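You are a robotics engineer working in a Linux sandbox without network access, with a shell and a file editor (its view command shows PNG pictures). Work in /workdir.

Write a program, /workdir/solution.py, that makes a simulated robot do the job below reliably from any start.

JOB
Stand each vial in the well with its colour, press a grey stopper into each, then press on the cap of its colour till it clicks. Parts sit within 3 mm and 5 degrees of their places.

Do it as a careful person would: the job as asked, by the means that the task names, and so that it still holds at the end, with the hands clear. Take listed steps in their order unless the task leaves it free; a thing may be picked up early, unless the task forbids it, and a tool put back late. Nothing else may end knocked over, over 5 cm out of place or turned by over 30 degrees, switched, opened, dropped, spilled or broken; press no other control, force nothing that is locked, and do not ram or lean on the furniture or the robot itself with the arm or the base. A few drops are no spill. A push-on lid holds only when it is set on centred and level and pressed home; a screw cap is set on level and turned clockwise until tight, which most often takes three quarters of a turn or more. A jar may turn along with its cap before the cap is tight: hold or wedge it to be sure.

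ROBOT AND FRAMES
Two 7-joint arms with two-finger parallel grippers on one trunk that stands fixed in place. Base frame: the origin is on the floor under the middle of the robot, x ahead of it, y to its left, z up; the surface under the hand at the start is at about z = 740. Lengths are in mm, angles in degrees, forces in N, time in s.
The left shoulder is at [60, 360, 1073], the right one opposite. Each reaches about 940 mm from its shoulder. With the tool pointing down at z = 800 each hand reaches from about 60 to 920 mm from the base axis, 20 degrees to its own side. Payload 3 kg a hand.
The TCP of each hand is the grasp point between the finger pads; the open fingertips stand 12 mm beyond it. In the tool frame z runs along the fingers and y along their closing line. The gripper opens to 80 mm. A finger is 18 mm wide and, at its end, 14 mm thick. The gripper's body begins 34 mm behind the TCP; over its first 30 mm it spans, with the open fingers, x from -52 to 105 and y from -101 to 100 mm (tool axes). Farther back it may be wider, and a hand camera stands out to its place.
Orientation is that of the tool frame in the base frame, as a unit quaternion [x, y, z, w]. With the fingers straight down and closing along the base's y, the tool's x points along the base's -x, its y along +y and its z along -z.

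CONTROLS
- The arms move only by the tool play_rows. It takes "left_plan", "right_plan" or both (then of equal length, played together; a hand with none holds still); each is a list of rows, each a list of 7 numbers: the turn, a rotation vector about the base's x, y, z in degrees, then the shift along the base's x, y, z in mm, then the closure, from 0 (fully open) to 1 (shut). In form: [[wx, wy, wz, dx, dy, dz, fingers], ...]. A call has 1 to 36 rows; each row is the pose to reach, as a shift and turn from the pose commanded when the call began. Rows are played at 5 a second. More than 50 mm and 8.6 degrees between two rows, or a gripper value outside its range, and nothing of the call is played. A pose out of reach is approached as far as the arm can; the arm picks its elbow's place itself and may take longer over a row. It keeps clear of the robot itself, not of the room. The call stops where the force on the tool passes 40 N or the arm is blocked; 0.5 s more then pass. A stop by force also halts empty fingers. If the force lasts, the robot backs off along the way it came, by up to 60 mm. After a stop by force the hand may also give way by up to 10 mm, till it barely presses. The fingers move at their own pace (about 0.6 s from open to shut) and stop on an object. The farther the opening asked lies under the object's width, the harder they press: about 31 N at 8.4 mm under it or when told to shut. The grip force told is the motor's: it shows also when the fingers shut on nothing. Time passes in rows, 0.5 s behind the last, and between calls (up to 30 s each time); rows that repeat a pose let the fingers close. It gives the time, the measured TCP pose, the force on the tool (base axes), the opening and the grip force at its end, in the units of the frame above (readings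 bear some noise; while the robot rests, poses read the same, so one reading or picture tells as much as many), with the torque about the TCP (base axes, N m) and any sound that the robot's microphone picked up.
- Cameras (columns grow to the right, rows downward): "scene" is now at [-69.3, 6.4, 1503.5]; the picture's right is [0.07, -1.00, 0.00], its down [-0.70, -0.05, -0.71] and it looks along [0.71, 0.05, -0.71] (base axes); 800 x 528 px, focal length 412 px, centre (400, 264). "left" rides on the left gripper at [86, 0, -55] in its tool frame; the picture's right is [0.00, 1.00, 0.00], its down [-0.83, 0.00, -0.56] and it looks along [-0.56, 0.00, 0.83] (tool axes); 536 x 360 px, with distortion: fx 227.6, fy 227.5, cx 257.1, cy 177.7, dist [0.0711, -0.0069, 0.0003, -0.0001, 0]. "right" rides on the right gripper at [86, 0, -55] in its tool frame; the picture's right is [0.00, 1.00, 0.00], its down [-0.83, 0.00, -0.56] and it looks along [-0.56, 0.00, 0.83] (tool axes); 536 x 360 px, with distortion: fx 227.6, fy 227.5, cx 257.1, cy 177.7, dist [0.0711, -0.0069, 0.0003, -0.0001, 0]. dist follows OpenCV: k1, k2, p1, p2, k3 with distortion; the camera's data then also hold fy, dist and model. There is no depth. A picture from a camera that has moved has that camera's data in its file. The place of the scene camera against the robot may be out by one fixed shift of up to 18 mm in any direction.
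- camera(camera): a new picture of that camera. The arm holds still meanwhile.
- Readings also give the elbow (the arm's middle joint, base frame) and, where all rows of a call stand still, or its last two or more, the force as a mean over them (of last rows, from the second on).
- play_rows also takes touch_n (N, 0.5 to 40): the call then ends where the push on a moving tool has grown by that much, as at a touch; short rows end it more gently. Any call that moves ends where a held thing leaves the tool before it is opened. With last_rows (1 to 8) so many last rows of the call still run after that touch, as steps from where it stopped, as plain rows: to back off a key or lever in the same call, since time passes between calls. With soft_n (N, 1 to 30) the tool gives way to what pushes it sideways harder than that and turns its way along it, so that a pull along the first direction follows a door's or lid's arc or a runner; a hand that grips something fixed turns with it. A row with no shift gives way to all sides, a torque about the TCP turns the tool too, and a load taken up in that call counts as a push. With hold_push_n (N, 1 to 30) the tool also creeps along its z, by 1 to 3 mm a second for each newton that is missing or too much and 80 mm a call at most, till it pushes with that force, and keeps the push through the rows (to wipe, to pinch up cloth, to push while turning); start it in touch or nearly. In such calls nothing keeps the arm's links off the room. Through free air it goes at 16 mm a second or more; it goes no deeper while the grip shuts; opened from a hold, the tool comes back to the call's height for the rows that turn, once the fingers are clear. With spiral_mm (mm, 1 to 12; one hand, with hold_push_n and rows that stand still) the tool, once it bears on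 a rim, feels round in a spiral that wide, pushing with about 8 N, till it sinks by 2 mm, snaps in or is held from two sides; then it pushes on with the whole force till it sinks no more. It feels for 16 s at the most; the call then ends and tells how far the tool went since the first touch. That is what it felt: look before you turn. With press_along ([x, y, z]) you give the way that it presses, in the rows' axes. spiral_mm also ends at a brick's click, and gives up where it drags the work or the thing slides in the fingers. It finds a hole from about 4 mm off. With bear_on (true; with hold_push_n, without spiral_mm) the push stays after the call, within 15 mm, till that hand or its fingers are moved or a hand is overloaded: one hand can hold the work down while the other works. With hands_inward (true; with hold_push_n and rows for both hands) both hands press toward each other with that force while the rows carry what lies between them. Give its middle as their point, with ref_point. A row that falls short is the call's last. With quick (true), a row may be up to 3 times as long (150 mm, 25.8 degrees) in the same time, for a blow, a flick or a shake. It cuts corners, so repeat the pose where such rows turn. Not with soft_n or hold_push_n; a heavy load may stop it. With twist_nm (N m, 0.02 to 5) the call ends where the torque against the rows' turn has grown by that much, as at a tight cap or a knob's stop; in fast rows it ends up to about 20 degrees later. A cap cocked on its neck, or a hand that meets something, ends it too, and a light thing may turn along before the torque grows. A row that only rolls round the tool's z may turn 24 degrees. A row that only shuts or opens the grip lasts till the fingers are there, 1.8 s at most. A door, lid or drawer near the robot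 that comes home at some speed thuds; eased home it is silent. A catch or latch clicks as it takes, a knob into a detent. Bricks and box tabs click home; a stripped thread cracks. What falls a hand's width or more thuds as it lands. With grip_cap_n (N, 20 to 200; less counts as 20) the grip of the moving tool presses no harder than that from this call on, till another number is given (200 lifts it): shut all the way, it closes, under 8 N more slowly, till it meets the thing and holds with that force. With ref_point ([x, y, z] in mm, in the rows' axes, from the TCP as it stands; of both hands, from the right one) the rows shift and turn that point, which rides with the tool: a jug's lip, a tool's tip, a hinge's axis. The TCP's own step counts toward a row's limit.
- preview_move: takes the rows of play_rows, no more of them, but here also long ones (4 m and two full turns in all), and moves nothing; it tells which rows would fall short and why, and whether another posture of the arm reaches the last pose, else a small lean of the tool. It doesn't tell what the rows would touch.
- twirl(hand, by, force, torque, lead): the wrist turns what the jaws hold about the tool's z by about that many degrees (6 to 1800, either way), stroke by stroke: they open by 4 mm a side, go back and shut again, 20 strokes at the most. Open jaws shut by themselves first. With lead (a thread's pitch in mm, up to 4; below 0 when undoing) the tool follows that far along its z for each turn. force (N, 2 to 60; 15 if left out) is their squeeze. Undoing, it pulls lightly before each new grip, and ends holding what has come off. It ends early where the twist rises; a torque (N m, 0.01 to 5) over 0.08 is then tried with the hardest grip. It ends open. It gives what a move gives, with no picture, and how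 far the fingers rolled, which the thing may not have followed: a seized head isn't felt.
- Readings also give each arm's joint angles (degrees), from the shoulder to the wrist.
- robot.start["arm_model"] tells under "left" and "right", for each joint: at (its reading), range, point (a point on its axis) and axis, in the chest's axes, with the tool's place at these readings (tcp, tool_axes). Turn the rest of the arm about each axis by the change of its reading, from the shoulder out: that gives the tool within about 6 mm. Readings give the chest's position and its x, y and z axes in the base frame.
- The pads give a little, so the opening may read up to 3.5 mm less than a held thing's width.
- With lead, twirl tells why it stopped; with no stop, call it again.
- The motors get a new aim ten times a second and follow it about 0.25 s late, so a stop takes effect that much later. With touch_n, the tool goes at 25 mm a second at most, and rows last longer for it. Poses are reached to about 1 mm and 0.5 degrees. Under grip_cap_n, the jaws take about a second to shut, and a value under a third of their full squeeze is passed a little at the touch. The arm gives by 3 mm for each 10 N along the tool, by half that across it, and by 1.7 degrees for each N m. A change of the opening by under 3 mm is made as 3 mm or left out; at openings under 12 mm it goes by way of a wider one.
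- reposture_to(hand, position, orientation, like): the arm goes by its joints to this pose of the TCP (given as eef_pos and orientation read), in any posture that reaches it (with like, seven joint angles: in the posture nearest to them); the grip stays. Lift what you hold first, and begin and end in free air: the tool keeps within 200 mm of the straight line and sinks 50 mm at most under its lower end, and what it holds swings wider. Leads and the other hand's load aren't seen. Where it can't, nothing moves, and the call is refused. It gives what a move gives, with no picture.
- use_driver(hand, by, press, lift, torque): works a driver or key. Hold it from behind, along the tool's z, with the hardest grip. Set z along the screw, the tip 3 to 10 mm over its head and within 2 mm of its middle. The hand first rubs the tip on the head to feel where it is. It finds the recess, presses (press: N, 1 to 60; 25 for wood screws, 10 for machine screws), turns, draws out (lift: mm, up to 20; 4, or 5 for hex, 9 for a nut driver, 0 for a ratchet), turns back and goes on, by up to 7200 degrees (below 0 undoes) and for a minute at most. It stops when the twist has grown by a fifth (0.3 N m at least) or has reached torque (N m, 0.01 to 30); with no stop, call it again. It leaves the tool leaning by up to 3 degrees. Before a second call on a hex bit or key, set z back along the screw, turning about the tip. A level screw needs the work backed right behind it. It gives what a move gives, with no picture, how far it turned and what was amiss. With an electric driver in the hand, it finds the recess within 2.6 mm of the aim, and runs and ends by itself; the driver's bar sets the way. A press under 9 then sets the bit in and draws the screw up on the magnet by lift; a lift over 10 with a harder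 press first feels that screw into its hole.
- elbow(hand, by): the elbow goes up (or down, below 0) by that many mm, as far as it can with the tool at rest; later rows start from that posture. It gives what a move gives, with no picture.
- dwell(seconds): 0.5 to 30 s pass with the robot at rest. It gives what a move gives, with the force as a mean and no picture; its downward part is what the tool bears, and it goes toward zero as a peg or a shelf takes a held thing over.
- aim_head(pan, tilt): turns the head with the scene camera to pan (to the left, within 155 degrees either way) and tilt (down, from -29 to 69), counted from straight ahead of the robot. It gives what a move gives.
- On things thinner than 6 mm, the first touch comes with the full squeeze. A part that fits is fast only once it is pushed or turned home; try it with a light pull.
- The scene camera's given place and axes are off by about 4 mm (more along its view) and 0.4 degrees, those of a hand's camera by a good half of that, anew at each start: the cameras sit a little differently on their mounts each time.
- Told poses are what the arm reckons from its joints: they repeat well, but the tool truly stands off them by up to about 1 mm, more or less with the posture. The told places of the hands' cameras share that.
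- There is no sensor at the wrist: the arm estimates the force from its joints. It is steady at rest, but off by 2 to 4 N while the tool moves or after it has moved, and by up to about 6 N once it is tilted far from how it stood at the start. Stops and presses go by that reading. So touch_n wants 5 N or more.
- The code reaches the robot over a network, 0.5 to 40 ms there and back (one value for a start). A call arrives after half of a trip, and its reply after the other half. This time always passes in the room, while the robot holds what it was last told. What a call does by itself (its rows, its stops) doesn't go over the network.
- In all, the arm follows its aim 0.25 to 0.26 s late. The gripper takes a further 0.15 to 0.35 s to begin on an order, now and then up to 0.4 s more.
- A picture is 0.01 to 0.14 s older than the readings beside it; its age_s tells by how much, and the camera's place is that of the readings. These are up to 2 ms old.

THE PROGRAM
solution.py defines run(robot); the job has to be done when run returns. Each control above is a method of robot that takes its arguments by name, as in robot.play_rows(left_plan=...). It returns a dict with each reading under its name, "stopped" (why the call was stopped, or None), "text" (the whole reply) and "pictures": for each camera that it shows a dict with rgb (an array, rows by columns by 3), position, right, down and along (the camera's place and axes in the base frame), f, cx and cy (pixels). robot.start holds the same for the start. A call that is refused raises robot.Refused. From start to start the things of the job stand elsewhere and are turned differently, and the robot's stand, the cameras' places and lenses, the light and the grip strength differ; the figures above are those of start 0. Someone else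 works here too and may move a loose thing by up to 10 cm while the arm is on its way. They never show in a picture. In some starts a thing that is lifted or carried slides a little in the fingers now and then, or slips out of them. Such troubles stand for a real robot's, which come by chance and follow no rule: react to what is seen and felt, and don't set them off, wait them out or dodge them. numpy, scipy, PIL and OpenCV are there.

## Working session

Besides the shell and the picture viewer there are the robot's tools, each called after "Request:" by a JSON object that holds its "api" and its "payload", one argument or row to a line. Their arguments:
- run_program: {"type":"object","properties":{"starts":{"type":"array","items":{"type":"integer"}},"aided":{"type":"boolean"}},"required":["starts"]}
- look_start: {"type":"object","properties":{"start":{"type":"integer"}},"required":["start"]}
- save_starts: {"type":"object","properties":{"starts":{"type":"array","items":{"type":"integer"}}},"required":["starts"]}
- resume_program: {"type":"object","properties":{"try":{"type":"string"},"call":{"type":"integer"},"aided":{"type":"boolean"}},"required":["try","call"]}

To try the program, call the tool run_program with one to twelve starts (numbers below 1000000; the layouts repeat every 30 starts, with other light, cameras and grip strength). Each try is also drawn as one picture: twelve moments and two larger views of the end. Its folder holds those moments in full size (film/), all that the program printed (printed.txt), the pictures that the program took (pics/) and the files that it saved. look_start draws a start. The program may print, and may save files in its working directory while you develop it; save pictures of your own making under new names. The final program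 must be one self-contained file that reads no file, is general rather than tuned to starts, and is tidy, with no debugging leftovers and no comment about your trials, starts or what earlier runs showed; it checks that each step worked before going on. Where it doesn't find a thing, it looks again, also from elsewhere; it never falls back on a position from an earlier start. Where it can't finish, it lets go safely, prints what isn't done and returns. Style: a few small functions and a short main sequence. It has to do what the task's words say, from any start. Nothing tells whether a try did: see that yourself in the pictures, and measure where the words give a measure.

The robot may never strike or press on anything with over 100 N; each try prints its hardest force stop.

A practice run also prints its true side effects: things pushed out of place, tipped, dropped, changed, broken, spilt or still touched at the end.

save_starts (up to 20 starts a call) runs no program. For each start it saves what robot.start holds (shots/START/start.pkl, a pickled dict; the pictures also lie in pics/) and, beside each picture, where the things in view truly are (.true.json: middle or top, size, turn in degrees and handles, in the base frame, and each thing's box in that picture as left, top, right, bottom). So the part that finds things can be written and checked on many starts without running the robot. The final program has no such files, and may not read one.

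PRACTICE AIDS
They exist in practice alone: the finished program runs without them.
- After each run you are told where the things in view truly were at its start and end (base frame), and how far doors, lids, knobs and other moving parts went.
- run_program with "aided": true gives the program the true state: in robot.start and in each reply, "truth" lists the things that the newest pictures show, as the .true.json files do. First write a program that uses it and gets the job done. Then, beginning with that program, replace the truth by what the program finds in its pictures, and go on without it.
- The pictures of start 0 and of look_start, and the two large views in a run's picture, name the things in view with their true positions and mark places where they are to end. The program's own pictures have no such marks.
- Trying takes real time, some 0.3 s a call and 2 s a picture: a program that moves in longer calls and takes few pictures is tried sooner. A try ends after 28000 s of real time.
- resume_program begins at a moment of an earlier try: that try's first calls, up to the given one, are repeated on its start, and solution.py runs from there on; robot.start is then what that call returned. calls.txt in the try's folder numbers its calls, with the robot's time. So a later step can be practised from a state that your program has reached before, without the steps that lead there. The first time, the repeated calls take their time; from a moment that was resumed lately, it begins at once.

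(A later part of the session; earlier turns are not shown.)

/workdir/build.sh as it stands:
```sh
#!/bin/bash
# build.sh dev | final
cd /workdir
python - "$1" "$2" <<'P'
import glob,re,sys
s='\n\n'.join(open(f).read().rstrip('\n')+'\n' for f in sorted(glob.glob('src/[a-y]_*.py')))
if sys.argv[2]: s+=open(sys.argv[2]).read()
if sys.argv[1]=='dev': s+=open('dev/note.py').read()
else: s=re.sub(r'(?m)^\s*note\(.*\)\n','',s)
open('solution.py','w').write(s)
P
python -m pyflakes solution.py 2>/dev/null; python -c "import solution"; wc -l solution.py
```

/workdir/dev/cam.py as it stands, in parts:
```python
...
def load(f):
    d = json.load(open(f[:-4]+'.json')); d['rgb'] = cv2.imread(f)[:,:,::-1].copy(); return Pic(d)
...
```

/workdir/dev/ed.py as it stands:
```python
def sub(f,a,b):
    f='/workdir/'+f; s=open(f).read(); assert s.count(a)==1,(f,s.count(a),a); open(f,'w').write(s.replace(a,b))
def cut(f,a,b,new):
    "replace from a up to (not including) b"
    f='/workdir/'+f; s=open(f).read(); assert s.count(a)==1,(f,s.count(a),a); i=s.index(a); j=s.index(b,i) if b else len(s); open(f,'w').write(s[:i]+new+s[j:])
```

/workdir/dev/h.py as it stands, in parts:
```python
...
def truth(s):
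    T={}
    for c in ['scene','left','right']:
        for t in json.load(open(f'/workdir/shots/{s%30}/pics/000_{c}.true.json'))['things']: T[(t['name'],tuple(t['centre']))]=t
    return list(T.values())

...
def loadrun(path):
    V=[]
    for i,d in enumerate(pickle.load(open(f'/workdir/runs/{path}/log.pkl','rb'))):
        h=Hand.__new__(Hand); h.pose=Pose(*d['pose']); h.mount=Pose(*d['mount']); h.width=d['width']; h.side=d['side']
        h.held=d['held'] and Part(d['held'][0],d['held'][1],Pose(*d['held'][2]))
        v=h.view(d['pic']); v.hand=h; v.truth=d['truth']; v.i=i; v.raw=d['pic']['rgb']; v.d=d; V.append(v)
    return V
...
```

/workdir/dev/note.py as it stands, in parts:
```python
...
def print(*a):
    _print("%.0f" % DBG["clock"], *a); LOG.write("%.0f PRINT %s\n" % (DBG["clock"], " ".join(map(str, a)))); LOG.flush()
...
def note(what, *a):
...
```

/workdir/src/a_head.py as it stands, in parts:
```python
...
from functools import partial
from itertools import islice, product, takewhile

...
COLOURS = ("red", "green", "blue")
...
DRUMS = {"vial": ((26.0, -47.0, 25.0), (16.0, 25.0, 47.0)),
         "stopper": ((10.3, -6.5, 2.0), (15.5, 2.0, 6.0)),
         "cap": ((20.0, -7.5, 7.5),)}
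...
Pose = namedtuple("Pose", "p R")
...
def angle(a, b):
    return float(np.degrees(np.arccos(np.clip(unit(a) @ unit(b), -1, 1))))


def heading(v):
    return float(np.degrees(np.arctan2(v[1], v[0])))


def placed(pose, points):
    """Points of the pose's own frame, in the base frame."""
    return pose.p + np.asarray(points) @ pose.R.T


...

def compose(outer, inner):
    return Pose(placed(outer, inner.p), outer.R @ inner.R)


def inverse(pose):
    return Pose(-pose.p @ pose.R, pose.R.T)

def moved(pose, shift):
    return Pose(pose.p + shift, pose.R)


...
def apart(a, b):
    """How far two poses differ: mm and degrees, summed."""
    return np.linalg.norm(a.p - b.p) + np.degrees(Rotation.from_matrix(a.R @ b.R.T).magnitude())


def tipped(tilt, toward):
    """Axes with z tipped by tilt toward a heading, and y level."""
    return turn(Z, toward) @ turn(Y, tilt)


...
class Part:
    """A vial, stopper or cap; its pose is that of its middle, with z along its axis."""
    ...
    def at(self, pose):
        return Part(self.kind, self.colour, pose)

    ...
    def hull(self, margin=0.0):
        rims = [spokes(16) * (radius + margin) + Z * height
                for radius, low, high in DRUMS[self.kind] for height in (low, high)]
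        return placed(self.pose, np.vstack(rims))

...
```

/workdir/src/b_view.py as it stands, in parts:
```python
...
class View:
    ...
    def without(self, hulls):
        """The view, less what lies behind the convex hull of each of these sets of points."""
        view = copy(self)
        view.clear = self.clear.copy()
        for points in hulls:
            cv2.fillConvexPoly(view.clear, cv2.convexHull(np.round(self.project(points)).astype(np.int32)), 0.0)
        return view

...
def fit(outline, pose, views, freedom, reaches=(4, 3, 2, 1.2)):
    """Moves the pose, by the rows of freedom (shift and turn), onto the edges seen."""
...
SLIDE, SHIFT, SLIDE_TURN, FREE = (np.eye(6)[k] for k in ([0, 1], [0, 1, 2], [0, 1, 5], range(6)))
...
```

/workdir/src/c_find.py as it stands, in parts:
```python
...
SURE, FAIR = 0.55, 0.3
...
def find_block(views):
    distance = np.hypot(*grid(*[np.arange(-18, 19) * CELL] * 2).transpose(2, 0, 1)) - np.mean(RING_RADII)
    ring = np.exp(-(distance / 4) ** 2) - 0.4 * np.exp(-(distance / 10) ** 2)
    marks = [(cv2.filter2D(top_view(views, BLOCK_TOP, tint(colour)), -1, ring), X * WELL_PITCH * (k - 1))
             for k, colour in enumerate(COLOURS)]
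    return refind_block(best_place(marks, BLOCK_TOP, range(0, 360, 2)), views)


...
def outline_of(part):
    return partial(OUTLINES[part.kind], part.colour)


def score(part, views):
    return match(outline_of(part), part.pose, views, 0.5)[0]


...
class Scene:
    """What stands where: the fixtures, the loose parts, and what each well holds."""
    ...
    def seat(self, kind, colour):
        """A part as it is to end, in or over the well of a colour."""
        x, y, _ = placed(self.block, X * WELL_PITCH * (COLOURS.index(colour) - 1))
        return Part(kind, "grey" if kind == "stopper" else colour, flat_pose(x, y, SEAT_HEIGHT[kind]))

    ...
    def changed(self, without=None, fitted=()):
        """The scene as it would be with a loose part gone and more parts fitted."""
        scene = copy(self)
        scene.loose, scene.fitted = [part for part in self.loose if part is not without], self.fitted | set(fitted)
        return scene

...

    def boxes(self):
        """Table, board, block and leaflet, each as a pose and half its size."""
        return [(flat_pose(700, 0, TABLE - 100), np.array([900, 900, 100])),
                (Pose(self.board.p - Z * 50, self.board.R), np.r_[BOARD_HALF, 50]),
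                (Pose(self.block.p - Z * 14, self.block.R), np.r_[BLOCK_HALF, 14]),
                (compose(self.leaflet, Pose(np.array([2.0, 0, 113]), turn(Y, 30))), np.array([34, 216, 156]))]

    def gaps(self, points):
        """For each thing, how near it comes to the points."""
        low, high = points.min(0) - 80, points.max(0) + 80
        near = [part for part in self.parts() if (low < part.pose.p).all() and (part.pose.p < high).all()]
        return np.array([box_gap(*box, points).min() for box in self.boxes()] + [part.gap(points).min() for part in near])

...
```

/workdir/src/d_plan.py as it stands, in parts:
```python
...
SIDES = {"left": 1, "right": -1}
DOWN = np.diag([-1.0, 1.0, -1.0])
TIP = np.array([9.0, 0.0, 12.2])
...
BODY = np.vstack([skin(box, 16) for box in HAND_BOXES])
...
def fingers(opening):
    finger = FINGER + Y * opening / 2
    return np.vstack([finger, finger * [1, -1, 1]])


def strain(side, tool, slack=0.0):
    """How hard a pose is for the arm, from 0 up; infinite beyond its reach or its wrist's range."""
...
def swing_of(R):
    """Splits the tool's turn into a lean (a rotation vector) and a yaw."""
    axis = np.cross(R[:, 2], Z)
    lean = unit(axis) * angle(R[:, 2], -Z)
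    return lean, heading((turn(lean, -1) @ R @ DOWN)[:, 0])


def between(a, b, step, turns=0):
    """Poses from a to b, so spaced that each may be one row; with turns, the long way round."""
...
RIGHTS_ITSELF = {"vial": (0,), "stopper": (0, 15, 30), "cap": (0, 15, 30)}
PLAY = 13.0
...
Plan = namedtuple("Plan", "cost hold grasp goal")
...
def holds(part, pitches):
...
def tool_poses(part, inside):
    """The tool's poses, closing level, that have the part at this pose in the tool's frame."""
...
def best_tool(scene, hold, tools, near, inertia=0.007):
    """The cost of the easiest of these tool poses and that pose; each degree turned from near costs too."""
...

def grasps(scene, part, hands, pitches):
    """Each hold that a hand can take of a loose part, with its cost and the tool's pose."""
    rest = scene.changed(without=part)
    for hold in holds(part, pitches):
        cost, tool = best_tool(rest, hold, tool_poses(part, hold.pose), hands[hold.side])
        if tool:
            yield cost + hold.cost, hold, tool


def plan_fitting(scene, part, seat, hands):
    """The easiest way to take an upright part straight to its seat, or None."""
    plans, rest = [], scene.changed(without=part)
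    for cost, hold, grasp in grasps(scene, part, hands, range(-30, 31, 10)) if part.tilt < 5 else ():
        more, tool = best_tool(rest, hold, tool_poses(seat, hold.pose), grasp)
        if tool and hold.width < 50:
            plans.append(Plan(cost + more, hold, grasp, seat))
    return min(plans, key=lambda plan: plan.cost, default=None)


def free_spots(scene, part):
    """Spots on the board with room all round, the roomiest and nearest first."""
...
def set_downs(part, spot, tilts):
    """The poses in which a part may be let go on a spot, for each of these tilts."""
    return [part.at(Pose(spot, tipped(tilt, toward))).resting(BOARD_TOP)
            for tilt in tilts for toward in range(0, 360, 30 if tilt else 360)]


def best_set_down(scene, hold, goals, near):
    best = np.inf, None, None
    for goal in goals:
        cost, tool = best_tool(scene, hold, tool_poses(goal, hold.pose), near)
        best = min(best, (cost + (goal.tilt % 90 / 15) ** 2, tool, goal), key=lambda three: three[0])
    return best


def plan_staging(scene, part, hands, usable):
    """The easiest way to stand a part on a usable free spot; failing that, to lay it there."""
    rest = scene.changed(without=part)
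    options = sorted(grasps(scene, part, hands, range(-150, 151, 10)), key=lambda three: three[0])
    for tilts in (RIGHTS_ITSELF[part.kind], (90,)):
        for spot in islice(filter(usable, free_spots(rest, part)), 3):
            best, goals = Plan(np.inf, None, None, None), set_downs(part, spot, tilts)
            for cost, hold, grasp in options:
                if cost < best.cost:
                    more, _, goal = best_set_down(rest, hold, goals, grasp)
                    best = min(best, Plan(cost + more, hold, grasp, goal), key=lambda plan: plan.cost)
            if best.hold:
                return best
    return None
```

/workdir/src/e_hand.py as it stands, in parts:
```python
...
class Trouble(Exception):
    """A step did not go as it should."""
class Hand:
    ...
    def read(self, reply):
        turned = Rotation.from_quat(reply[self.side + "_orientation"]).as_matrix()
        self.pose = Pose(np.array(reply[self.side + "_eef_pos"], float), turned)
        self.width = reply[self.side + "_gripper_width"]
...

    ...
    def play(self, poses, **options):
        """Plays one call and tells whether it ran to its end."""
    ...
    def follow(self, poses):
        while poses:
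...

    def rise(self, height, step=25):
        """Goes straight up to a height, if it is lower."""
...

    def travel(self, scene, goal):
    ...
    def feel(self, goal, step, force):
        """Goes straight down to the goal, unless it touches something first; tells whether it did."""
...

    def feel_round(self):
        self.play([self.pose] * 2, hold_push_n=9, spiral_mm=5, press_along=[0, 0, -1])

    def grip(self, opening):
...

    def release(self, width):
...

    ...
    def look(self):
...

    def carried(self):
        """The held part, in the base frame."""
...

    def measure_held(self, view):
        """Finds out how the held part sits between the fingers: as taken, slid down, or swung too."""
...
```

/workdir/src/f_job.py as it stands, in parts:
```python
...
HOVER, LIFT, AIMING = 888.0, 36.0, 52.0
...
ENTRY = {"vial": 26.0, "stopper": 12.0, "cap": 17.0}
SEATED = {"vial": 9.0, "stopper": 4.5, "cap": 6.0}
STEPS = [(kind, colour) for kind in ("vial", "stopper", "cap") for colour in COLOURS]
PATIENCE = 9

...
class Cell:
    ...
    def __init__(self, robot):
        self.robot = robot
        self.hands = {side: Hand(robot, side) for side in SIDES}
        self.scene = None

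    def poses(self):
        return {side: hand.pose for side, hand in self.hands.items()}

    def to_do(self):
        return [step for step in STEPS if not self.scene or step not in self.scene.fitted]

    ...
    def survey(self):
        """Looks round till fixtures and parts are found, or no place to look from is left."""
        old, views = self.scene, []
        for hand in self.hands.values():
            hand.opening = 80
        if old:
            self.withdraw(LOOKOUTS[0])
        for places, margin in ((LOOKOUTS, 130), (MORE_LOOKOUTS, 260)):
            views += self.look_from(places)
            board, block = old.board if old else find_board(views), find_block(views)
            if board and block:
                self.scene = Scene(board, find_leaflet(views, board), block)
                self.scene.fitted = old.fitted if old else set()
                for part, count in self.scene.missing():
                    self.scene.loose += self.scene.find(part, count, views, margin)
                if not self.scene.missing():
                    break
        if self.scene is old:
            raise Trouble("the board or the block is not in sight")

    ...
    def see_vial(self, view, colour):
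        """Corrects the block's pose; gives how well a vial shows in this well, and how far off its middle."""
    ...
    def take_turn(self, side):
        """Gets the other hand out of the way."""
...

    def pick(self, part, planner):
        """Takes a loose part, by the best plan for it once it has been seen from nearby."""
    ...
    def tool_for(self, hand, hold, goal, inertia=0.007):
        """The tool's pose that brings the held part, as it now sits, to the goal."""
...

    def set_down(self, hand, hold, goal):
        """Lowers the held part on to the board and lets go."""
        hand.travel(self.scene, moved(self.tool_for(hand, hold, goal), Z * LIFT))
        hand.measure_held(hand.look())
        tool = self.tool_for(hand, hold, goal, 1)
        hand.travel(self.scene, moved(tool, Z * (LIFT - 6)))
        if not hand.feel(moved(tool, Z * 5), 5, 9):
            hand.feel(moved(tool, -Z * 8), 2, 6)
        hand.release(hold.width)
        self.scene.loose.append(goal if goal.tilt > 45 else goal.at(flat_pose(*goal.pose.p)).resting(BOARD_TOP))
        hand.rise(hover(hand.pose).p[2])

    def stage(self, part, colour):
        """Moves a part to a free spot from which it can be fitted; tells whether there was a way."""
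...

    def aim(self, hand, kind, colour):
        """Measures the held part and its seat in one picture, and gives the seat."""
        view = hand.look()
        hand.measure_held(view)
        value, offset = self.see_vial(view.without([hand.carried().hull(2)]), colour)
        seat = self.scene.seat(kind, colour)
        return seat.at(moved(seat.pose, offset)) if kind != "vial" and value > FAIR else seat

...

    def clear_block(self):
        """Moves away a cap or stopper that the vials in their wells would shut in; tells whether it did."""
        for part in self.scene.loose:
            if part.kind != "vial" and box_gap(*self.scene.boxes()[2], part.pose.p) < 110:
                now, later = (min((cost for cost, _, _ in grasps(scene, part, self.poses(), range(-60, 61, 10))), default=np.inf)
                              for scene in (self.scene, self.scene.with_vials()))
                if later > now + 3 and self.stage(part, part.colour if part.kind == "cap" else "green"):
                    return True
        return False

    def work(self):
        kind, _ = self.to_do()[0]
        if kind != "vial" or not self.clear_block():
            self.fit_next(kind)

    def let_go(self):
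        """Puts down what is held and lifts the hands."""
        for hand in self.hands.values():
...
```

```bash
cd /workdir && cat > t30.py <<'E'
exec(open('dev/h.py').read())
SC=pickle.load(open('v/scenes.pkl','rb'))
def lean(t): return '%d@%d'%(angle(t.R[:,2],-Z),swing_of(t.R)[1])
def pit(h): return round(np.degrees(np.arctan2(-h.pose.R[0,2],-h.pose.R[2,2])))
b,l,k,parts=SC[4]; S=Scene(Pose(*b),Pose(*l),Pose(*k)); S.loose=[Part(a,c,Pose(*p)) for a,c,p in parts if a!='vial']
S.fitted={('vial','red'),('vial','blue')}
hands={sd:Pose(np.array([500.,300*g,1000]),DOWN) for sd,g in SIDES.items()}
for tilt,z in ((90,774.5),(92.5,772.3)):
  for hd in range(-180,180,30):
    part=Part('vial','green',Pose(np.array([690,237,z]),tipped(tilt,hd)))
    rest=S
    opts=sorted(grasps(S,part,hands,range(-150,151,10)),key=lambda t:t[0])
    out=[]
    for cost,hold,grasp in opts:
        if abs(pit(hold))>75: continue
        for spot in free_spots(S,part)[:3]:
            more,tool,goal=best_set_down(S,hold,set_downs(part,spot,(0,)),grasp)
            out.append((cost+more,cost,hold.side,pit(hold),hold.width,round(hold.pose.p@hold.pose.R[:,2]),lean(grasp),tool and lean(tool)))
    print(tilt,hd,len(out)//3,min(out,default=None,key=lambda t:t[:2]))
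E
python t30.py; python t22.py 4
```

```text
90 -180 5 (np.float64(20.818968912382477), np.float64(15.156683321088504), 'left', 40, 32.0, -47, '50@-180', '40@-135')
90 -150 0 None
90 -120 4 (np.float64(inf), np.float64(4.741987425559549), 'left', 70, 52.0, -9, '20@-119', None)
90 -90 2 (np.float64(inf), np.float64(4.157644846525068), 'left', 70, 52.0, -9, '20@-89', None)
90 -60 2 (np.float64(inf), np.float64(4.53199216720617), 'left', 70, 52.0, -9, '20@-59', None)
90 -30 3 (np.float64(inf), np.float64(4.1445101460213545), 'left', 70, 52.0, -9, '20@-29', None)
90 0 6 (np.float64(19.282718114932145), np.float64(7.513893366047147), 'left', -60, 52.0, -10, '30@180', '60@-149')
90 30 8 (np.float64(18.229803594357996), np.float64(6.484259096960755), 'left', -60, 52.0, -10, '30@-150', '60@-149')
90 60 10 (np.float64(17.87886593810469), np.float64(6.137754826910713), 'left', -60, 52.0, -10, '30@-120', '60@-120')
90 90 10 (np.float64(17.71732354825195), np.float64(5.976212437057976), 'left', -60, 52.0, -10, '30@-90', '60@-90')
90 120 2 (np.float64(19.922769070475958), np.float64(14.05039405692375), 'left', 40, 32.0, -47, '50@119', '40@-135')
90 150 1 (np.float64(20.63993382558586), np.float64(14.885857733178867), 'left', 40, 32.0, -47, '50@150', '40@-135')
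92.5 -180 5 (np.float64(22.830397708225462), np.float64(17.153485020336436), 'left', 40, 32.0, -47, '52@-180', '40@-135')
92.5 -150 0 None
92.5 -120 4 (np.float64(inf), np.float64(5.1602455084920065), 'left', 70, 52.0, -9, '22@-119', None)
92.5 -90 1 (np.float64(inf), np.float64(5.130432153134817), 'left', 70, 52.0, -9, '22@-89', None)
92.5 -60 1 (np.float64(inf), np.float64(9.127689195616007), 'left', 70, 32.0, -45, '22@-59', None)
92.5 -30 3 (np.float64(inf), np.float64(4.694529049303899), 'left', 70, 52.0, -9, '22@-29', None)
92.5 0 6 (np.float64(21.235392806152895), np.float64(9.449627396265392), 'left', -60, 52.0, -10, '32@180', '60@-149')
92.5 30 8 (np.float64(20.588805500403954), np.float64(8.82576100300678), 'left', -60, 52.0, -10, '32@-150', '60@-149')
92.5 60 10 (np.float64(20.12413757798558), np.float64(8.365526466791675), 'left', -60, 52.0, -10, '32@-120', '60@-120')
92.5 90 10 (np.float64(19.94969220241466), np.float64(8.191081091220756), 'left', -60, 52.0, -10, '32@-90', '60@-90')
92.5 120 6 (np.float64(20.743491923163326), np.float64(8.96215989947909), 'left', -60, 52.0, -10, '32@-60', '60@-90')
92.5 150 1 (np.float64(22.725276965318002), np.float64(16.960677445274523), 'left', 40, 32.0, -47, '52@150', '40@-135')
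4 5s NOSTAGE green vial NOFIT green vial
```

```bash
cd /workdir && for s in 3 6 10 14 19 21 23; do echo == $s; grep -E " held | plan .*(pitch -?[4-9][0-9]|pitch -?1[0-9][0-9])" runs/013_start$s/notes.txt | grep -E "plan|SWUNG|SLID|vial" | cut -c1-200; done
```

```text
== 3
30 held green vial [-0.   0.1  0.2] a0.0 0.79 | [-0.   0.1  0.2] a0.0 0.79 | [-2.3 -0.2  5. ] a2.3 0.66  err [ 0.5  0.5 -0.1] t0
52 held blue vial [-0.   0.3  0.4] a0.0 0.79 | [-0.   0.4  0.5] a0.0 0.79 | [ 0.7  0.3 -0.8] a-0.6 0.81  err [ 0.9  0.3 -1.2] t1
66 plan red vial left w52 pitch 80 cost 40.4 grasp [859.7 148.5 783.4] l22 y-2 goal [691.  194.8 774.5] t90
78 held red vial [ 0.   0.4 -0.2] a0.0 0.68 | [-0.   0.   0.2] a0.0 0.62 | [ 1.3  0.4 -0.2] a1.2 0.71  err [ 1.1 -0.2 -0.5] t91
93 plan red vial left w52 pitch -60 cost 19.6 grasp [700.1 199.  776.7] l31 y180 goal [691.  194.8 796. ] t0
107 held red vial [ 1.3 -0.3 -0.8] a0.0 0.55 | [ 1.1 -0.2 -0.7] a0.0 0.51 | [-17.1   0.2   7.8] a-5.1 0.66  err [-0.1  0.4  2.3] t0
125 held red vial [-0.  -0.3  0.2] a0.0 0.81 | [-0.  -0.4  0.2] a0.0 0.81 | [ 0.7 -0.3 -1.3] a-0.7 0.83  err [-0.5 -0.3 -0.6] t0
== 6
31 held red vial [-0.1 -0.2 -0.5] a0.0 0.80 | [-0.1 -0.2 -0.5] a0.0 0.80 | [-0.  -0.2 -0.8] a-0.6 0.80  err [-0.2  0.2 -0.1] t1
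47 plan green vial left w52 pitch -60 cost 18.8 grasp [770.5 472.1 766.2] l32 y-91 goal [684.6 229.3 796. ] t0
61 held green vial [-0.   0.6  0. ] a0.0 0.49 | [-0.1  0.6  0. ] a0.0 0.49 | [ -2.7   0.5 -10.5] a-14.7 0.52  err [0.1 1.  0.5] t0
92 held green vial [-0.1  0.2 -0.2] a0.0 0.64 | [-0.1  0.2 -0.1] a0.0 0.65 | [-2.1 -0.3 10.5] a8.0 0.53  err [-0.1 -0.3 -0.2] t0
119 held blue vial [ 0.  -0.4  0.4] a0.0 0.72 | [ 0.  -0.4  0.4] a0.0 0.72 | [ 0.7 -0.3 -0.9] a-1.1 0.75  err [ 0.2 -0.  -0.1] t1
148 held blue vial [0.2 0.5 0.4] a0.0 0.75 | [0.2 0.5 0.4] a0.0 0.75 | [ 0.9  0.6 -4.1] a-3.5 0.68  err [ 0.2 -0.2 -1. ] t0
== 10
69 held blue vial [ 0.   0.  -0.4] a0.0 0.64 | [ 0.   0.2 -0.2] a0.0 0.64 | [ 2.6 -0.1 -5.9] a-0.3 0.58  err [-0.3  0.3  0.6] t0
94 held green vial [-0.  -0.1 -0.1] a0.0 0.60 | [0.  0.  0.1] a0.0 0.59 | [-1.5 -0.1  3. ] a3.7 0.53  err [-0.1  0.  -0.4] t0
113 held red vial [0.  0.  0.2] a0.0 0.66 | [ 0.  -0.   0.2] a0.0 0.66 | [ 0.6  0.  -0.9] a-0.2 0.70  err [ 0.2 -0.3 -0.2] t0
== 14
170 held green vial [ 0.  -0.1  0.1] a0.0 0.78 | [ 0.  -0.1  0.1] a0.0 0.78 | [-3.6 -0.2  7. ] a2.5 0.62  err [ 0.9  0.4 -0.6] t0
192 held blue vial [0.1 0.3 0.3] a0.0 0.80 | [0.1 0.3 0.4] a0.0 0.80 | [ 0.5  0.3 -0.9] a-0.9 0.84  err [ 0.8  0.2 -0.1] t1
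250 held red vial [-0.1 -0.3 -0.1] a0.0 0.67 | [ 0.  -0.4  0.1] a0.0 0.66 | [-0.8  0.1  1.6] a0.7 0.68  err [ 0.5 -0.8 -0.7] t1
== 19
34 held green vial [-0.   0.4 -0.1] a0.0 0.70 | [-0.   0.4 -0. ] a0.0 0.70 | [ 0.2  0.4 -0.3] a0.3 0.70  err [ 0.1  0.2 -0.6] t0
48 plan red vial left w52 pitch 80 cost 40.3 grasp [860.9 194.7 782.6] l22 y5 goal [688.7 205.6 774.5] t90
61 held red vial [ 0.   0.1 -0.2] a0.0 0.78 | [ 0.   0.2 -0.1] a0.0 0.78 | [-0.4  0.1  0.1] a0.4 0.82  err [-0.5 -0.2 -0.6] t91
77 plan red vial left w52 pitch -60 cost 18.2 grasp [698.9 204.5 777.3] l29 y180 goal [688.7 205.6 796. ] t0
98 held red vial [-0.7 -0.1  0.4] a0.0 0.34 | [-12.1   0.8   7. ] a0.0 0.37 | [-7.4  1.5 -6.3] a-10.4 0.38  err [-0.2  0.1 -0.2] t1
124 held red vial [ 0.  -0.4 -0.5] a0.0 0.78 | [ 0.  -0.5 -0.2] a0.0 0.78 | [ 0.9 -0.4 -1.5] a-1.0 0.82  err [-0.5 -0.1 -0.5] t1
137 plan blue vial left w52 pitch -100 cost 42.1 grasp [869.5 347.  767.7] l8 y-178 goal [688.6 245.6 774.5] t90
150 held blue vial [ 0.1 -0.  -0.6] a0.0 0.68 | [ 0.1 -0.  -0.6] a0.0 0.68 | [-10.9  -0.1   4. ] a-7.2 0.58  err [-0.1  0.6  0.5] t90
161 plan blue vial left w52 pitch -60 cost 19.7 grasp [689.1 254.2 774.3] l33 y-90 goal [688.6 245.6 796. ] t0
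174 held blue vial [-2.6  0.   1.5] a0.0 0.42 | [-4.   0.9  2.3] a0.0 0.44 | [ 0.1 -0.5 10.9] a11.3 0.43  err [ 2.   1.7 -4. ] t1
194 held blue vial [ 0.  -0.1  0.2] a0.0 0.65 | [ 0.  -0.2  0.4] a0.0 0.65 | [-1.4 -0.2  3. ] a0.4 0.63  err [-0.3  0.1 -0.4] t1
297 plan grey stopper right w31 pitch 40 cost 7.8 grasp [ 831.3 -218.8  762.5] l3 y-2 goal [ 640.1 -234.6  757.9] t15
== 21
30 held green vial [-0.   0.1  0.8] a0.0 0.73 | [-0.   0.1  0.8] a0.0 0.72 | [ 0.6  0.1 -0.2] a-0.4 0.73  err [ 1.2 -0.4 -0.7] t1
53 held blue vial [ 0.1 -0.3  0.7] a0.0 0.73 | [ 0.1 -0.2  0.7] a0.0 0.73 | [-3.5 -0.2  8.8] a3.0 0.60  err [ 1.5 -0.6 -0.6] t0
66 plan red vial left w52 pitch 70 cost 42.1 grasp [876.2 172.7 796. ] l18 y-1 goal [690.6 215.4 774.5] t90
78 held red vial [-0.2 -0.5  0.5] a0.0 0.72 | [-0.2 -0.5  0.5] a0.0 0.72 | [-1.8  0.1  5.7] a7.0 0.52  err [ 0.4  1.  -0.9] t92
94 plan red vial left w52 pitch -60 cost 21.3 grasp [698.6 215.5 775. ] l33 y179 goal [690.6 215.4 796. ] t0
108 held red vial [ 0.9 -0.  -0.5] a0.0 0.44 | [ 0.9 -0.  -0.5] a0.0 0.44 | [-6.  -0.2 -7. ] a-14.5 0.60  err [ 0.2  1.  -0.1] t1
127 held red vial [-0.  -0.5  0.6] a0.0 0.80 | [-0.  -0.5  0.6] a0.0 0.80 | [ 0.8 -0.6 -0.9] a-0.3 0.81  err [-0.3 -0.  -0.8] t1
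== 23
35 held green vial [-0.  -0.2 -0.5] a0.0 0.81 | [-0.  -0.2 -0.5] a0.0 0.81 | [-5.1 -0.1  9.2] a4.5 0.66  err [ 0.2 -0.2  0.4] t0
58 held red vial [-0.1 -0.  -0.8] a0.0 0.64 | [-0.1 -0.  -0.7] a0.0 0.65 | [-0.3 -0.1 -0.8] a-0.6 0.67  err [ 0.  -0.1  0.2] t0
82 held blue vial [-0.1 -0.3 -0.3] a0.0 0.70 | [-0.1 -0.3 -0.3] a0.0 0.69 | [-0.1 -0.3 -0.4] a-0.0 0.69  err [ 0.8 -0.3  0.3] t1
718 held grey stopper [-0.  -2.2  1.9] a0.0 0.28 | [-0.  -0.1  4.3] a0.0 0.40 SLID err [ 1.3  0.4 -0.7] t0
```

```bash
cd /workdir && cat > t31.py <<'E'
exec(open('dev/h.py').read())
for run in sys.argv[1:]:
    V=loadrun(run); seen=set()
    for i in range(len(V)-5):
        if all(abs(V[i+k].hand.pose.p[2]-z)<4 for k,z in zip(range(6),(960,960,1020,1020,1010,1010))):
            W=V[i:i+6]; block=find_block(W)
            if not block: print('no block',i); continue
            T={(t['name'],tuple(t['centre'])):t for v in W for t in v.truth}.values()
            S=Scene(None,None,block); out=[]; key=[]
            for c in COLOURS:
                s=S.seat('vial',c)
                there=[t['name'].split()[-1][0] for t in T if np.hypot(*(np.array(t['centre'])-s.pose.p)[:2])<8 and ('vial' in t['name']) and 'block' not in t['name'] and 'well' not in t['name']]
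                key.append(''.join(sorted(set(there))))
                sc=[]
                for k in ('vial','stopper','cap'):
                    s=S.seat(k,c); f=s.at(fit(outline_of(s),s.pose,W,SHIFT,(3,2,1.2)))
                    f2=s.at(fit(outline_of(s),s.pose,W,SLIDE,(3,2,1.2)))
                    sc.append('%s %.2f/%.2f dz%.1f'%(k[0],score(f2,W),score(f,W),f.pose.p[2]-s.pose.p[2]))
                out.append('   %s [%s] '%(c,key[-1])+' | '.join(sc))
            if tuple(key) not in seen: print(run,i); print('\n'.join(out))
            seen.add(tuple(key))
E
python t31.py 013_start3 013_start6 013_start14 013_start21 013_start23 013_start19 013_start10
```

```text
013_start3 0
   red [] v 0.08/0.07 dz-3.9 | s 0.07/0.07 dz-2.4 | c 0.02/0.02 dz-1.9
   green [b] v 0.06/0.03 dz-4.1 | s 0.15/0.18 dz1.7 | c 0.00/0.01 dz2.1
   blue [] v 0.11/0.10 dz-1.0 | s -0.05/-0.02 dz-6.6 | c -0.02/-0.02 dz1.5
013_start3 32
   red [sv] v 0.56/0.57 dz-0.5 | s 0.63/0.69 dz-1.9 | c 0.04/0.08 dz-2.0
   green [bcsv] v 0.41/0.41 dz-0.4 | s 0.30/0.37 dz2.8 | c 0.80/0.85 dz-1.7
   blue [csv] v 0.57/0.56 dz0.6 | s 0.39/0.39 dz0.7 | c 0.93/0.94 dz-1.6
013_start3 49
   red [csv] v 0.50/0.52 dz-0.6 | s 0.35/0.50 dz3.2 | c 0.87/0.92 dz-2.3
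   green [bcsv] v 0.39/0.39 dz-0.4 | s 0.28/0.33 dz2.8 | c 0.79/0.85 dz-2.2
   blue [csv] v 0.55/0.55 dz0.5 | s 0.38/0.40 dz2.1 | c 0.93/0.93 dz-1.6
013_start6 0
   red [] v 0.14/0.15 dz0.8 | s 0.02/0.01 dz-0.5 | c 0.02/0.03 dz0.2
   green [] v 0.03/0.04 dz0.8 | s 0.05/0.12 dz-4.2 | c 0.04/0.04 dz1.6
   blue [] v -0.01/-0.02 dz-1.5 | s 0.07/0.07 dz1.4 | c 0.00/0.01 dz1.5
013_start6 22
   red [v] v 0.58/0.58 dz-0.3 | s 0.36/0.41 dz-3.8 | c 0.02/0.13 dz-4.1
   green [v] v 0.41/0.42 dz-0.9 | s 0.16/0.18 dz0.6 | c 0.03/0.02 dz1.1
   blue [sv] v 0.49/0.52 dz-1.3 | s 0.57/0.66 dz-2.5 | c 0.04/0.13 dz-4.8
013_start14 0
   red [] v 0.04/0.13 dz-7.9 | s -0.03/0.03 dz6.5 | c 0.07/0.08 dz-3.6
   green [b] v 0.03/0.05 dz-7.0 | s -0.13/-0.08 dz1.5 | c -0.00/0.01 dz1.3
   blue [] v 0.10/0.08 dz-1.5 | s 0.01/0.01 dz-0.2 | c 0.05/0.06 dz2.0
013_start14 35
   red [] v 0.04/0.12 dz-7.5 | s -0.02/-0.02 dz0.1 | c 0.05/0.05 dz-2.8
   green [bv] v 0.54/0.54 dz0.7 | s 0.23/0.24 dz-0.9 | c 0.03/0.07 dz-4.8
   blue [v] v 0.66/0.67 dz0.8 | s 0.26/0.33 dz-1.6 | c 0.02/0.07 dz-3.9
013_start14 45
   red [v] v 0.60/0.63 dz0.7 | s 0.22/0.39 dz-2.6 | c 0.17/0.14 dz-1.9
   green [bv] v 0.47/0.47 dz0.5 | s 0.28/0.31 dz0.8 | c 0.06/0.10 dz-5.0
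   blue [v] v 0.67/0.67 dz0.6 | s 0.24/0.32 dz-2.5 | c 0.02/0.05 dz-3.3
013_start14 53
   red [v] v 0.61/0.63 dz0.6 | s 0.22/0.39 dz-2.7 | c 0.17/0.16 dz-1.7
   green [bv] v 0.48/0.48 dz0.4 | s 0.27/0.29 dz1.0 | c 0.06/0.10 dz-5.0
   blue [sv] v 0.68/0.69 dz0.6 | s 0.69/0.69 dz-0.6 | c 0.03/0.06 dz-3.3
013_start14 67
   red [v] v 0.61/0.62 dz0.5 | s 0.20/0.42 dz-2.7 | c 0.18/0.16 dz-1.5
   green [bsv] v 0.49/0.48 dz1.0 | s 0.63/0.74 dz-1.6 | c 0.04/0.09 dz-4.3
   blue [sv] v 0.64/0.65 dz1.2 | s 0.69/0.69 dz0.1 | c 0.03/0.09 dz-4.2
013_start21 0
   red [] v 0.07/0.07 dz0.1 | s 0.21/0.21 dz-0.4 | c 0.09/0.11 dz4.5
   green [] v 0.04/0.06 dz-6.0 | s 0.06/0.21 dz6.3 | c 0.04/0.06 dz-3.0
   blue [] v 0.10/0.07 dz-4.6 | s -0.06/-0.06 dz-1.8 | c -0.14/-0.14 dz0.0
013_start21 25
   red [sv] v 0.62/0.63 dz0.7 | s 0.65/0.70 dz-1.1 | c 0.04/0.08 dz-2.7
   green [sv] v 0.46/0.50 dz1.6 | s 0.74/0.76 dz-1.2 | c -0.02/0.03 dz-5.3
   blue [v] v 0.59/0.59 dz-0.1 | s 0.47/0.48 dz-2.3 | c 0.07/0.07 dz0.0
013_start23 0
   red [] v 0.10/0.07 dz-3.0 | s 0.12/0.14 dz0.8 | c 0.05/0.05 dz2.2
   green [] v 0.06/0.04 dz-6.9 | s 0.14/0.21 dz-4.5 | c 0.06/0.06 dz-4.1
   blue [] v 0.09/0.09 dz0.1 | s 0.11/0.10 dz-3.7 | c -0.01/-0.01 dz-0.0
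013_start23 20
   red [sv] v 0.57/0.58 dz0.8 | s 0.66/0.71 dz-1.6 | c 0.03/0.04 dz2.5
   green [sv] v 0.47/0.50 dz0.7 | s 0.69/0.70 dz2.2 | c 0.07/0.09 dz-2.8
   blue [v] v 0.57/0.58 dz1.3 | s 0.24/0.26 dz-0.5 | c 0.13/0.14 dz-4.3
013_start19 0
   red [] v 0.09/0.11 dz-5.7 | s 0.01/0.03 dz-8.3 | c 0.01/0.01 dz0.5
   green [] v 0.08/0.05 dz-3.5 | s 0.01/0.05 dz2.3 | c 0.02/0.07 dz3.4
   blue [] v 0.12/0.10 dz-2.9 | s -0.13/-0.12 dz-1.0 | c 0.01/0.02 dz-0.8
013_start19 39
   red [sv] v 0.55/0.56 dz0.6 | s 0.71/0.71 dz-1.0 | c 0.04/0.04 dz1.5
   green [sv] v 0.44/0.44 dz0.7 | s 0.74/0.74 dz-0.4 | c 0.05/0.04 dz1.8
   blue [sv] v 0.63/0.65 dz0.4 | s 0.74/0.77 dz-1.3 | c 0.01/-0.02 dz-2.3
013_start10 0
   red [] v 0.11/0.08 dz-5.7 | s 0.16/0.16 dz-3.6 | c 0.07/0.17 dz3.7
   green [] v 0.05/0.05 dz-3.5 | s 0.05/0.05 dz1.2 | c -0.02/-0.02 dz0.5
   blue [] v 0.10/0.10 dz-0.0 | s 0.08/0.08 dz-1.1 | c 0.02/0.06 dz-2.5
013_start10 20
   red [v] v 0.55/0.55 dz0.0 | s 0.33/0.35 dz-2.1 | c 0.08/0.08 dz0.3
   green [v] v 0.49/0.48 dz-0.1 | s 0.26/0.30 dz-1.9 | c 0.02/0.01 dz-0.6
   blue [v] v 0.64/0.65 dz0.3 | s 0.35/0.37 dz-1.6 | c 0.01/-0.00 dz-2.1
013_start10 32
   red [sv] v 0.52/0.53 dz0.5 | s 0.77/0.80 dz-1.2 | c 0.03/0.05 dz1.3
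   green [sv] v 0.46/0.47 dz0.4 | s 0.67/0.71 dz-1.6 | c 0.00/0.01 dz-3.5
   blue [sv] v 0.60/0.63 dz0.9 | s 0.79/0.79 dz-0.6 | c 0.01/-0.01 dz-2.8
```

```bash
cd /workdir && python - <<'E'
exec(open('dev/ed.py').read())
# planner: lay a part down only so that it can be stood up from there
cut('src/d_plan.py','def plan_staging(',None,'''def plan_move(scene, part, hands, choices):
    """The easiest way to take a part to one of the goals in the first list that has a way."""
    rest = scene.changed(without=part)
    options = sorted(grasps(scene, part, hands, range(-150, 151, 10)), key=lambda three: three[0])
    for goals in choices:
        best = Plan(np.inf, None, None, None)
        for cost, hold, grasp in options:
            if cost < best.cost:
                more, _, goal = best_set_down(rest, hold, goals, grasp)
                best = min(best, Plan(cost + more, hold, grasp, goal), key=lambda plan: plan.cost)
        if best.hold:
            return best
    return None


def plan_staging(scene, part, hands, usable):
    """The easiest way to stand a part on a usable free spot, or else to lay it so that it can be stood up."""
    rest = scene.changed(without=part)
    spots = list(islice(filter(usable, free_spots(rest, part)), 3))
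    upright = [set_downs(part, spot, RIGHTS_ITSELF[part.kind]) for spot in spots]

    def best_lying(spot):
        plans = {goal: plan_move(rest, goal, hands, upright) for goal in set_downs(part, spot, (90,))}
        least = min((plan.cost for plan in plans.values() if plan), default=0)
        return [goal for goal, plan in plans.items() if plan and plan.cost < least + 2]
    return plan_move(scene, part, hands, chain(upright, map(best_lying, spots)))
''')
sub('src/a_head.py','from itertools import islice, product, takewhile','from itertools import chain, islice, product, takewhile')
sub('src/a_head.py','''0 * a]




def compose''','''0 * a]


def compose''')
E
cat > t32.py <<'E'
exec(open('dev/h.py').read())
SC=pickle.load(open('v/scenes.pkl','rb'))
b,l,k,parts=SC[4]
print(b,l)
for p in parts: print(p[0],p[1],p[2][0],angle(p[2][1][:,2],Z),heading(p[2][1][:,2]))
E
python t32.py; python t22.py 3 4 6 8 13 17 19 20 21 29
```

```text
(array([671.67,   9.15, 749.  ]), array([[ 1.  , -0.01,  0.  ],
       [ 0.01,  1.  ,  0.  ],
       [ 0.  ,  0.  ,  1.  ]])) (array([967.5,  -5. , 740. ]), array([[ 1.  , -0.03,  0.  ],
       [ 0.03,  1.  ,  0.  ],
       [ 0.  ,  0.  ,  1.  ]]))
vial red [791.  74. 796.] 0.00011459665254114654 0.0
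vial green [883. 291. 764.] 91.99999999999599 9.999999999999998
vial blue [782. 350. 796.] 0.00011459665254114654 0.0
stopper grey [ 747.  -358.   755.5] 0.00011459665254114654 0.0
stopper grey [ 798.  -227.   755.5] 0.00011459665254114654 0.0
stopper grey [ 655.  -316.   755.5] 0.00011459665254114654 0.0
cap red [ 796.  -301.   756.5] 0.00011459665254114654 0.0
cap green [779.  -46.  756.5] 0.00011459665254114654 0.0
cap blue [ 616.  -167.   756.5] 0.00011459665254114654 0.0
3 9s [red vial t59 l w52 p80 21@0>10@150 t90 c43 4s] [red vial t90 r w32 p40 50@150>40@119 t0 c20 1s] sg r p-10 c4 sb r p-10 c4 [red cap t25 r w40 p30 5@10>15@119 t15 c6 1s]
4 9s NOSTAGE green vial NOFIT green vial
6 6s vr l p10 c4 [green vial t92 l w52 p-60 32@-90>60@-105 t0 c19 1s] vg r p20 c5 [blue vial t0 l w32 p0 0@0>0@0 t0 c0 1s] vb r p30 c9 sr r p10 c6 cr r p10 c6 cg r p10 c5
8 8s [red vial t54 l w52 p70 16@0>20@29 t90 c41 2s] [red vial t90 l w52 p-60 30@-150>60@-149 t0 c19 1s] sg r p-10 c4 sb r p-10 c6
13 8s [red vial t61 l w52 p80 19@-10>10@-30 t90 c40 2s] [red vial t90 r w52 p-60 30@149>60@150 t0 c18 1s] sg r p-10 c4 sb r p-10 c4 cb r p-10 c4
17 9s [red vial t51 l w52 p70 19@0>20@0 t90 c41 2s] [red vial t90 l w52 p-60 30@180>60@119 t0 c19 1s] cr r p-10 c4
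19 11s [red vial t58 l w52 p80 22@0>10@29 t90 c41 2s] [red vial t90 l w52 p-60 30@-150>60@135 t0 c18 1s] [blue vial t92 l w52 p100 8@0>10@-120 t90 c41 2s] [blue vial t90 l w32 p50 40@-120>50@-105 t0 c20 1s] [grey stopper t33 r w31 p-30 3@89>14@59 t15 c5 2s] [grey stopper t39 r w31 p40 1@0>24@119 t15 c7 1s] cr r p-10 c6
20 5s [green vial t91 l w52 p-60 31@-100>60@-135 t0 c18 1s] vb l p10 c3 sb r p-10 c5 cb r p-10 c4
21 8s [red vial t53 l w52 p70 17@0>20@0 t90 c42 2s] [red vial t90 l w52 p-60 30@180>60@-135 t0 c20 1s] vb l p10 c4 [grey stopper t42 r w31 p-30 12@80>14@120 t15 c8 1s] sb l p-10 c7 cb l p10 c6
29 6s pre [green cap t0 r w40 p10 10@29>5@29 t15 c7 1s] [blue vial t92 l w52 p-60 32@-100>60@119 t0 c20 1s] sb r p-10 c4
```

```bash
cd /workdir && cat > t32.py <<'E'
exec(open('dev/h.py').read())
SC=pickle.load(open('v/scenes.pkl','rb'))
def lean(t): return '%d@%d'%(angle(t.R[:,2],-Z),swing_of(t.R)[1])
def pit(h): return round(np.degrees(np.arctan2(-h.pose.R[0,2],-h.pose.R[2,2])))
b,l,k,parts=SC[4]; S=Scene(Pose(*b),Pose(*l),Pose(*k))
print([ (t['name'],t['centre'],t.get('turn'),t.get('tilt')) for t in truth(4) if 'green label' in t['name'] or 'leaf' in t['name']])
for hd in (3,10):
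  part=Part('vial','green',Pose(np.array([883.,291,764]),tipped(92,hd)))
  for hold in holds(part,range(-150,151,10)):
    if hold.side!='left': continue
    for tool in tool_poses(part,hold.pose):
        g1=S.gaps(placed(tool,fingers(hold.width+PLAY)))+3; g2=S.gaps(placed(tool,BODY))
        st=strain('left',tool)
        if min(g1.min(),g2.min())>-3 and st<1e9: print(hd,pit(hold),hold.width,round(hold.pose.p@hold.pose.R[:,2]),lean(tool),'%.1f'%st,g1.round(),g2.round())
E
python t32.py
```

```text
[('green label vial', [883.0, 291.0, 764.0], None, 92)]
3 -110 52.0 24 18@-177 1.4 [ 17.  45. 169.  32.] [ 52.  43. 135.  20.]
3 -100 52.0 24 8@-177 1.9 [ 18.  43. 174.  31.] [ 59.  54. 142.  13.]
3 100 52.0 24 8@3 1.3 [ 18.  43. 174.  31.] [ 59.  51. 142.  13.]
3 110 52.0 24 18@3 0.9 [ 17.  45. 169.  32.] [ 39.  30. 135.  20.]
10 -110 52.0 24 18@-170 1.1 [ 17.  40. 173.  28.] [ 52.  43. 144.   9.]
10 -100 52.0 24 8@-170 1.7 [ 18.  38. 178.  27.] [ 59.  51. 152.   3.]
10 100 52.0 24 8@9 1.4 [ 18.  38. 178.  27.] [ 59.  51. 130.   3.]
10 110 52.0 24 18@9 0.8 [ 17.  40. 173.  28.] [ 39.  30. 126.   9.]
```

```bash
cd /workdir && python - <<'E'
exec(open('dev/ed.py').read())
sub('src/d_plan.py','best = min(best, (cost + (goal.tilt % 90 / 15) ** 2, tool, goal), key=lambda three: three[0])',
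 '''tipping = (goal.tilt / 15) ** 2 if goal.tilt < 45 else 0
        best = min(best, (cost + tipping, tool, goal), key=lambda three: three[0])''')
# scene: what shows on a seat
sub('src/c_find.py','''    def boxes(self):''','''    def shows_fitted(self, step, views):
        """Whether a part shows on its seat. A vial's bare lip looks a little like a stopper."""
        seat = self.seat(*step)
        seen = seat.at(fit(outline_of(seat), seat.pose, views, SHIFT, (3, 2, 1.2)))
        return score(seen, views) > (SURE if seat.kind == "stopper" else FAIR)

    def boxes(self):''')
f='src/f_job.py'
sub(f,'''        self.scene = None

''','''        self.scene, self.done = None, set()

''')
sub(f,'if not self.scene or step not in self.scene.fitted]','if step not in self.done]')
sub(f,'''                self.scene.fitted = old.fitted if old else set()
''','''                self.scene.fitted = self.done | {step for step in self.to_do() if self.scene.shows_fitted(step, views)}
''')
sub(f,'''        hand.travel(self.scene, moved(self.tool_for(hand, hold, goal), Z * LIFT))
        hand.measure_held(hand.look())
        tool = self.tool_for(hand, hold, goal, 1)
        hand.travel(self.scene, moved(tool, Z * (LIFT - 6)))
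''','''        tool = self.tool_for(hand, hold, goal)
        hand.travel(self.scene, moved(tool, Z * LIFT))
''')
cut(f,'    def aim(self','    def clear_block(','''    def aim(self, view, kind, colour):
        """Measures a seat from nearby: the well, or the vial in it."""
        value, offset = self.see_vial(view, colour)
        seat = self.scene.seat(kind, colour)
        return seat.at(moved(seat.pose, offset)) if kind != "vial" and value > FAIR else seat

    def insert(self, hand, hold, kind, colour):
        """Lowers the held part into its seat and lets go; where it catches, it is felt in."""
        def sits():
            note("insert", hand, seat, tool, hand.carried().pose.p[2] - seat.pose.p[2])
            return hand.carried().pose.p[2] - seat.pose.p[2] < SEATED[kind]
        tool = self.tool_for(hand, hold, self.scene.seat(kind, colour))
        for _ in range(3):
            hand.travel(self.scene, moved(tool, Z * AIMING))
            view = hand.look()
            hand.measure_held(view)
            seat = self.aim(view.without([hand.carried().hull(2)]), kind, colour)
            before, tool = tool, self.tool_for(hand, hold, seat, 1)
            if apart(before, tool) > 15:
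                continue
            if not hand.feel(moved(tool, Z * ENTRY[kind]), 5, 9):
                hand.feel(moved(tool, -Z * 5), 2, 8)
            if not sits():
                hand.feel_round()
            if sits():
                hand.release(hold.width)
                self.scene.fitted.add((kind, colour))
                return seat
            hand.rise(tool.p[2] + AIMING)
        raise Trouble(f"the {hand.held} does not go in")

    def press(self, hand, seat):
        """Presses on the seated part with the shut fingertips, till it clicks."""
        hand.grip(0)
        tip = TIP * [np.clip(-15 * hand.pose.R[2, 0], -1, 1), 1, 1]
        tool = Pose(seat.pose.p + Z * DRUMS[seat.kind][-1][2] - hand.pose.R @ tip, hand.pose.R)
        for force, depth in ((26, 16), (34, 21)):
            hand.follow(between(hand.pose, moved(tool, Z * 6), 10))
            hand.push(moved(tool, -Z * depth), force)
            if "snap" in hand.sounds:
                return
        raise Trouble(f"the {seat} did not click")

    def finish(self, hand, seat, colour):
        """From just above a seated part: checks a vial, presses a stopper or a cap home."""
        if seat.kind == "vial":
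            hand.rise(HOVER + 8)
            value, offset = self.see_vial(hand.look(), colour)
            if value < FAIR or np.linalg.norm(offset) > 3:
                raise Trouble(f"the {colour} vial does not stand in its well")
        else:
            self.press(hand, seat)
        self.done.add((seat.kind, colour))
        hand.rise(HOVER + 8)

    def return_to(self, kind, colour):
        """Goes back to a part that sits on its seat, but is not finished."""
        scene, seat = copy(self.scene), self.scene.seat(kind, colour)
        scene.fitted = scene.fitted - {(kind, colour)}
        _, hold, tool = min(grasps(scene, seat, self.poses(), range(-30, 31, 10)), key=lambda three: three[0])
        hand = self.take_turn(hold.side)
        hand.opening, hand.sounds = hold.width + PLAY, ""
        hand.travel(self.scene, moved(tool, Z * AIMING))
        self.finish(hand, self.aim(hand.look(), kind, colour), colour)

    def fit_next(self, kind):
        """Fits the easiest part of this kind, or else puts one where it can be fitted from."""
        scene = self.scene

        def planner(part, colour):
            return plan_fitting(scene, part, scene.seat(kind, colour), self.poses())
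        pairs = [(part, colour) for colour in COLOURS if (kind, colour) not in scene.fitted
                 for part in scene.loose if str(part) == str(scene.seat(kind, colour))]
        costs = {pair: plan.cost for pair in pairs for plan in [planner(*pair)] if plan}
        if not costs:
            if not any(self.stage(*pair) for pair in pairs):
                raise Trouble(f"no loose {kind} is in sight and within reach")
            return
        part, colour = min(costs, key=costs.get)
        plan = self.pick(part, partial(planner, part, colour))
        if plan:
            hand = self.hands[plan.hold.side]
            seat = self.insert(hand, plan.hold, kind, colour)
            hand.rise(hand.pose.p[2] + 22)
            self.finish(hand, seat, colour)

''')
sub(f,'''        kind, _ = self.to_do()[0]
        if kind != "vial" or not self.clear_block():
''','''        kind, _ = self.to_do()[0]
        unfinished = [step for step in self.to_do() if step in self.scene.fitted and step[0] == kind]
        if unfinished:
            self.return_to(*unfinished[0])
        elif kind != "vial" or not self.clear_block():
''')
sub('src/e_hand.py','''    def feel_round(self):''','''    def push(self, goal, force):
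        """Goes down toward the goal till it pushes with that force, and comes back."""
        self.play(between(self.pose, goal, 1.2) + between(goal, self.pose, 15), touch_n=force, last_rows=2)

    def feel_round(self):''')
E
./build.sh dev
```

```text
1334 solution.py
```

```bash
cd /workdir && python - <<'E'
exec(open('dev/ed.py').read())
sub('src/e_hand.py','''        self.play(between(self.pose, goal, 1.2) + between(goal, self.pose, 15), touch_n=force, last_rows=2)
''','''        back = between(goal, self.pose, 15)
        self.play(between(self.pose, goal, 1.2) + [goal] * 2 + back, touch_n=force, last_rows=len(back))
''')
sub('src/f_job.py','''        _, hold, tool = min(grasps(scene, seat, self.poses(), range(-30, 31, 10)), key=lambda three: three[0])
''','''        options = grasps(scene, seat, self.poses(), range(-30, 31, 10))
        if not options:
            raise Trouble(f"the {seat} on its seat is out of reach")
        _, hold, tool = options[0]
''')
cut('src/d_plan.py','def grasps(','def plan_fitting','''def grasps(scene, part, hands, pitches):
    """Each hold that a hand can take of a part, with its cost and the tool's pose; the easiest first."""
    rest, found = scene.changed(without=part), []
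    for hold in holds(part, pitches):
        cost, tool = best_tool(rest, hold, tool_poses(part, hold.pose), hands[hold.side])
        if tool:
            found.append((cost + hold.cost, hold, tool))
    return sorted(found, key=lambda three: three[0])


''')
sub('src/d_plan.py','options = sorted(grasps(scene, part, hands, range(-150, 151, 10)), key=lambda three: three[0])','options = grasps(scene, part, hands, range(-150, 151, 10))')
sub('src/f_job.py','PATIENCE = 9','PATIENCE = 6')
E
./build.sh dev
```

```text
1339 solution.py
```

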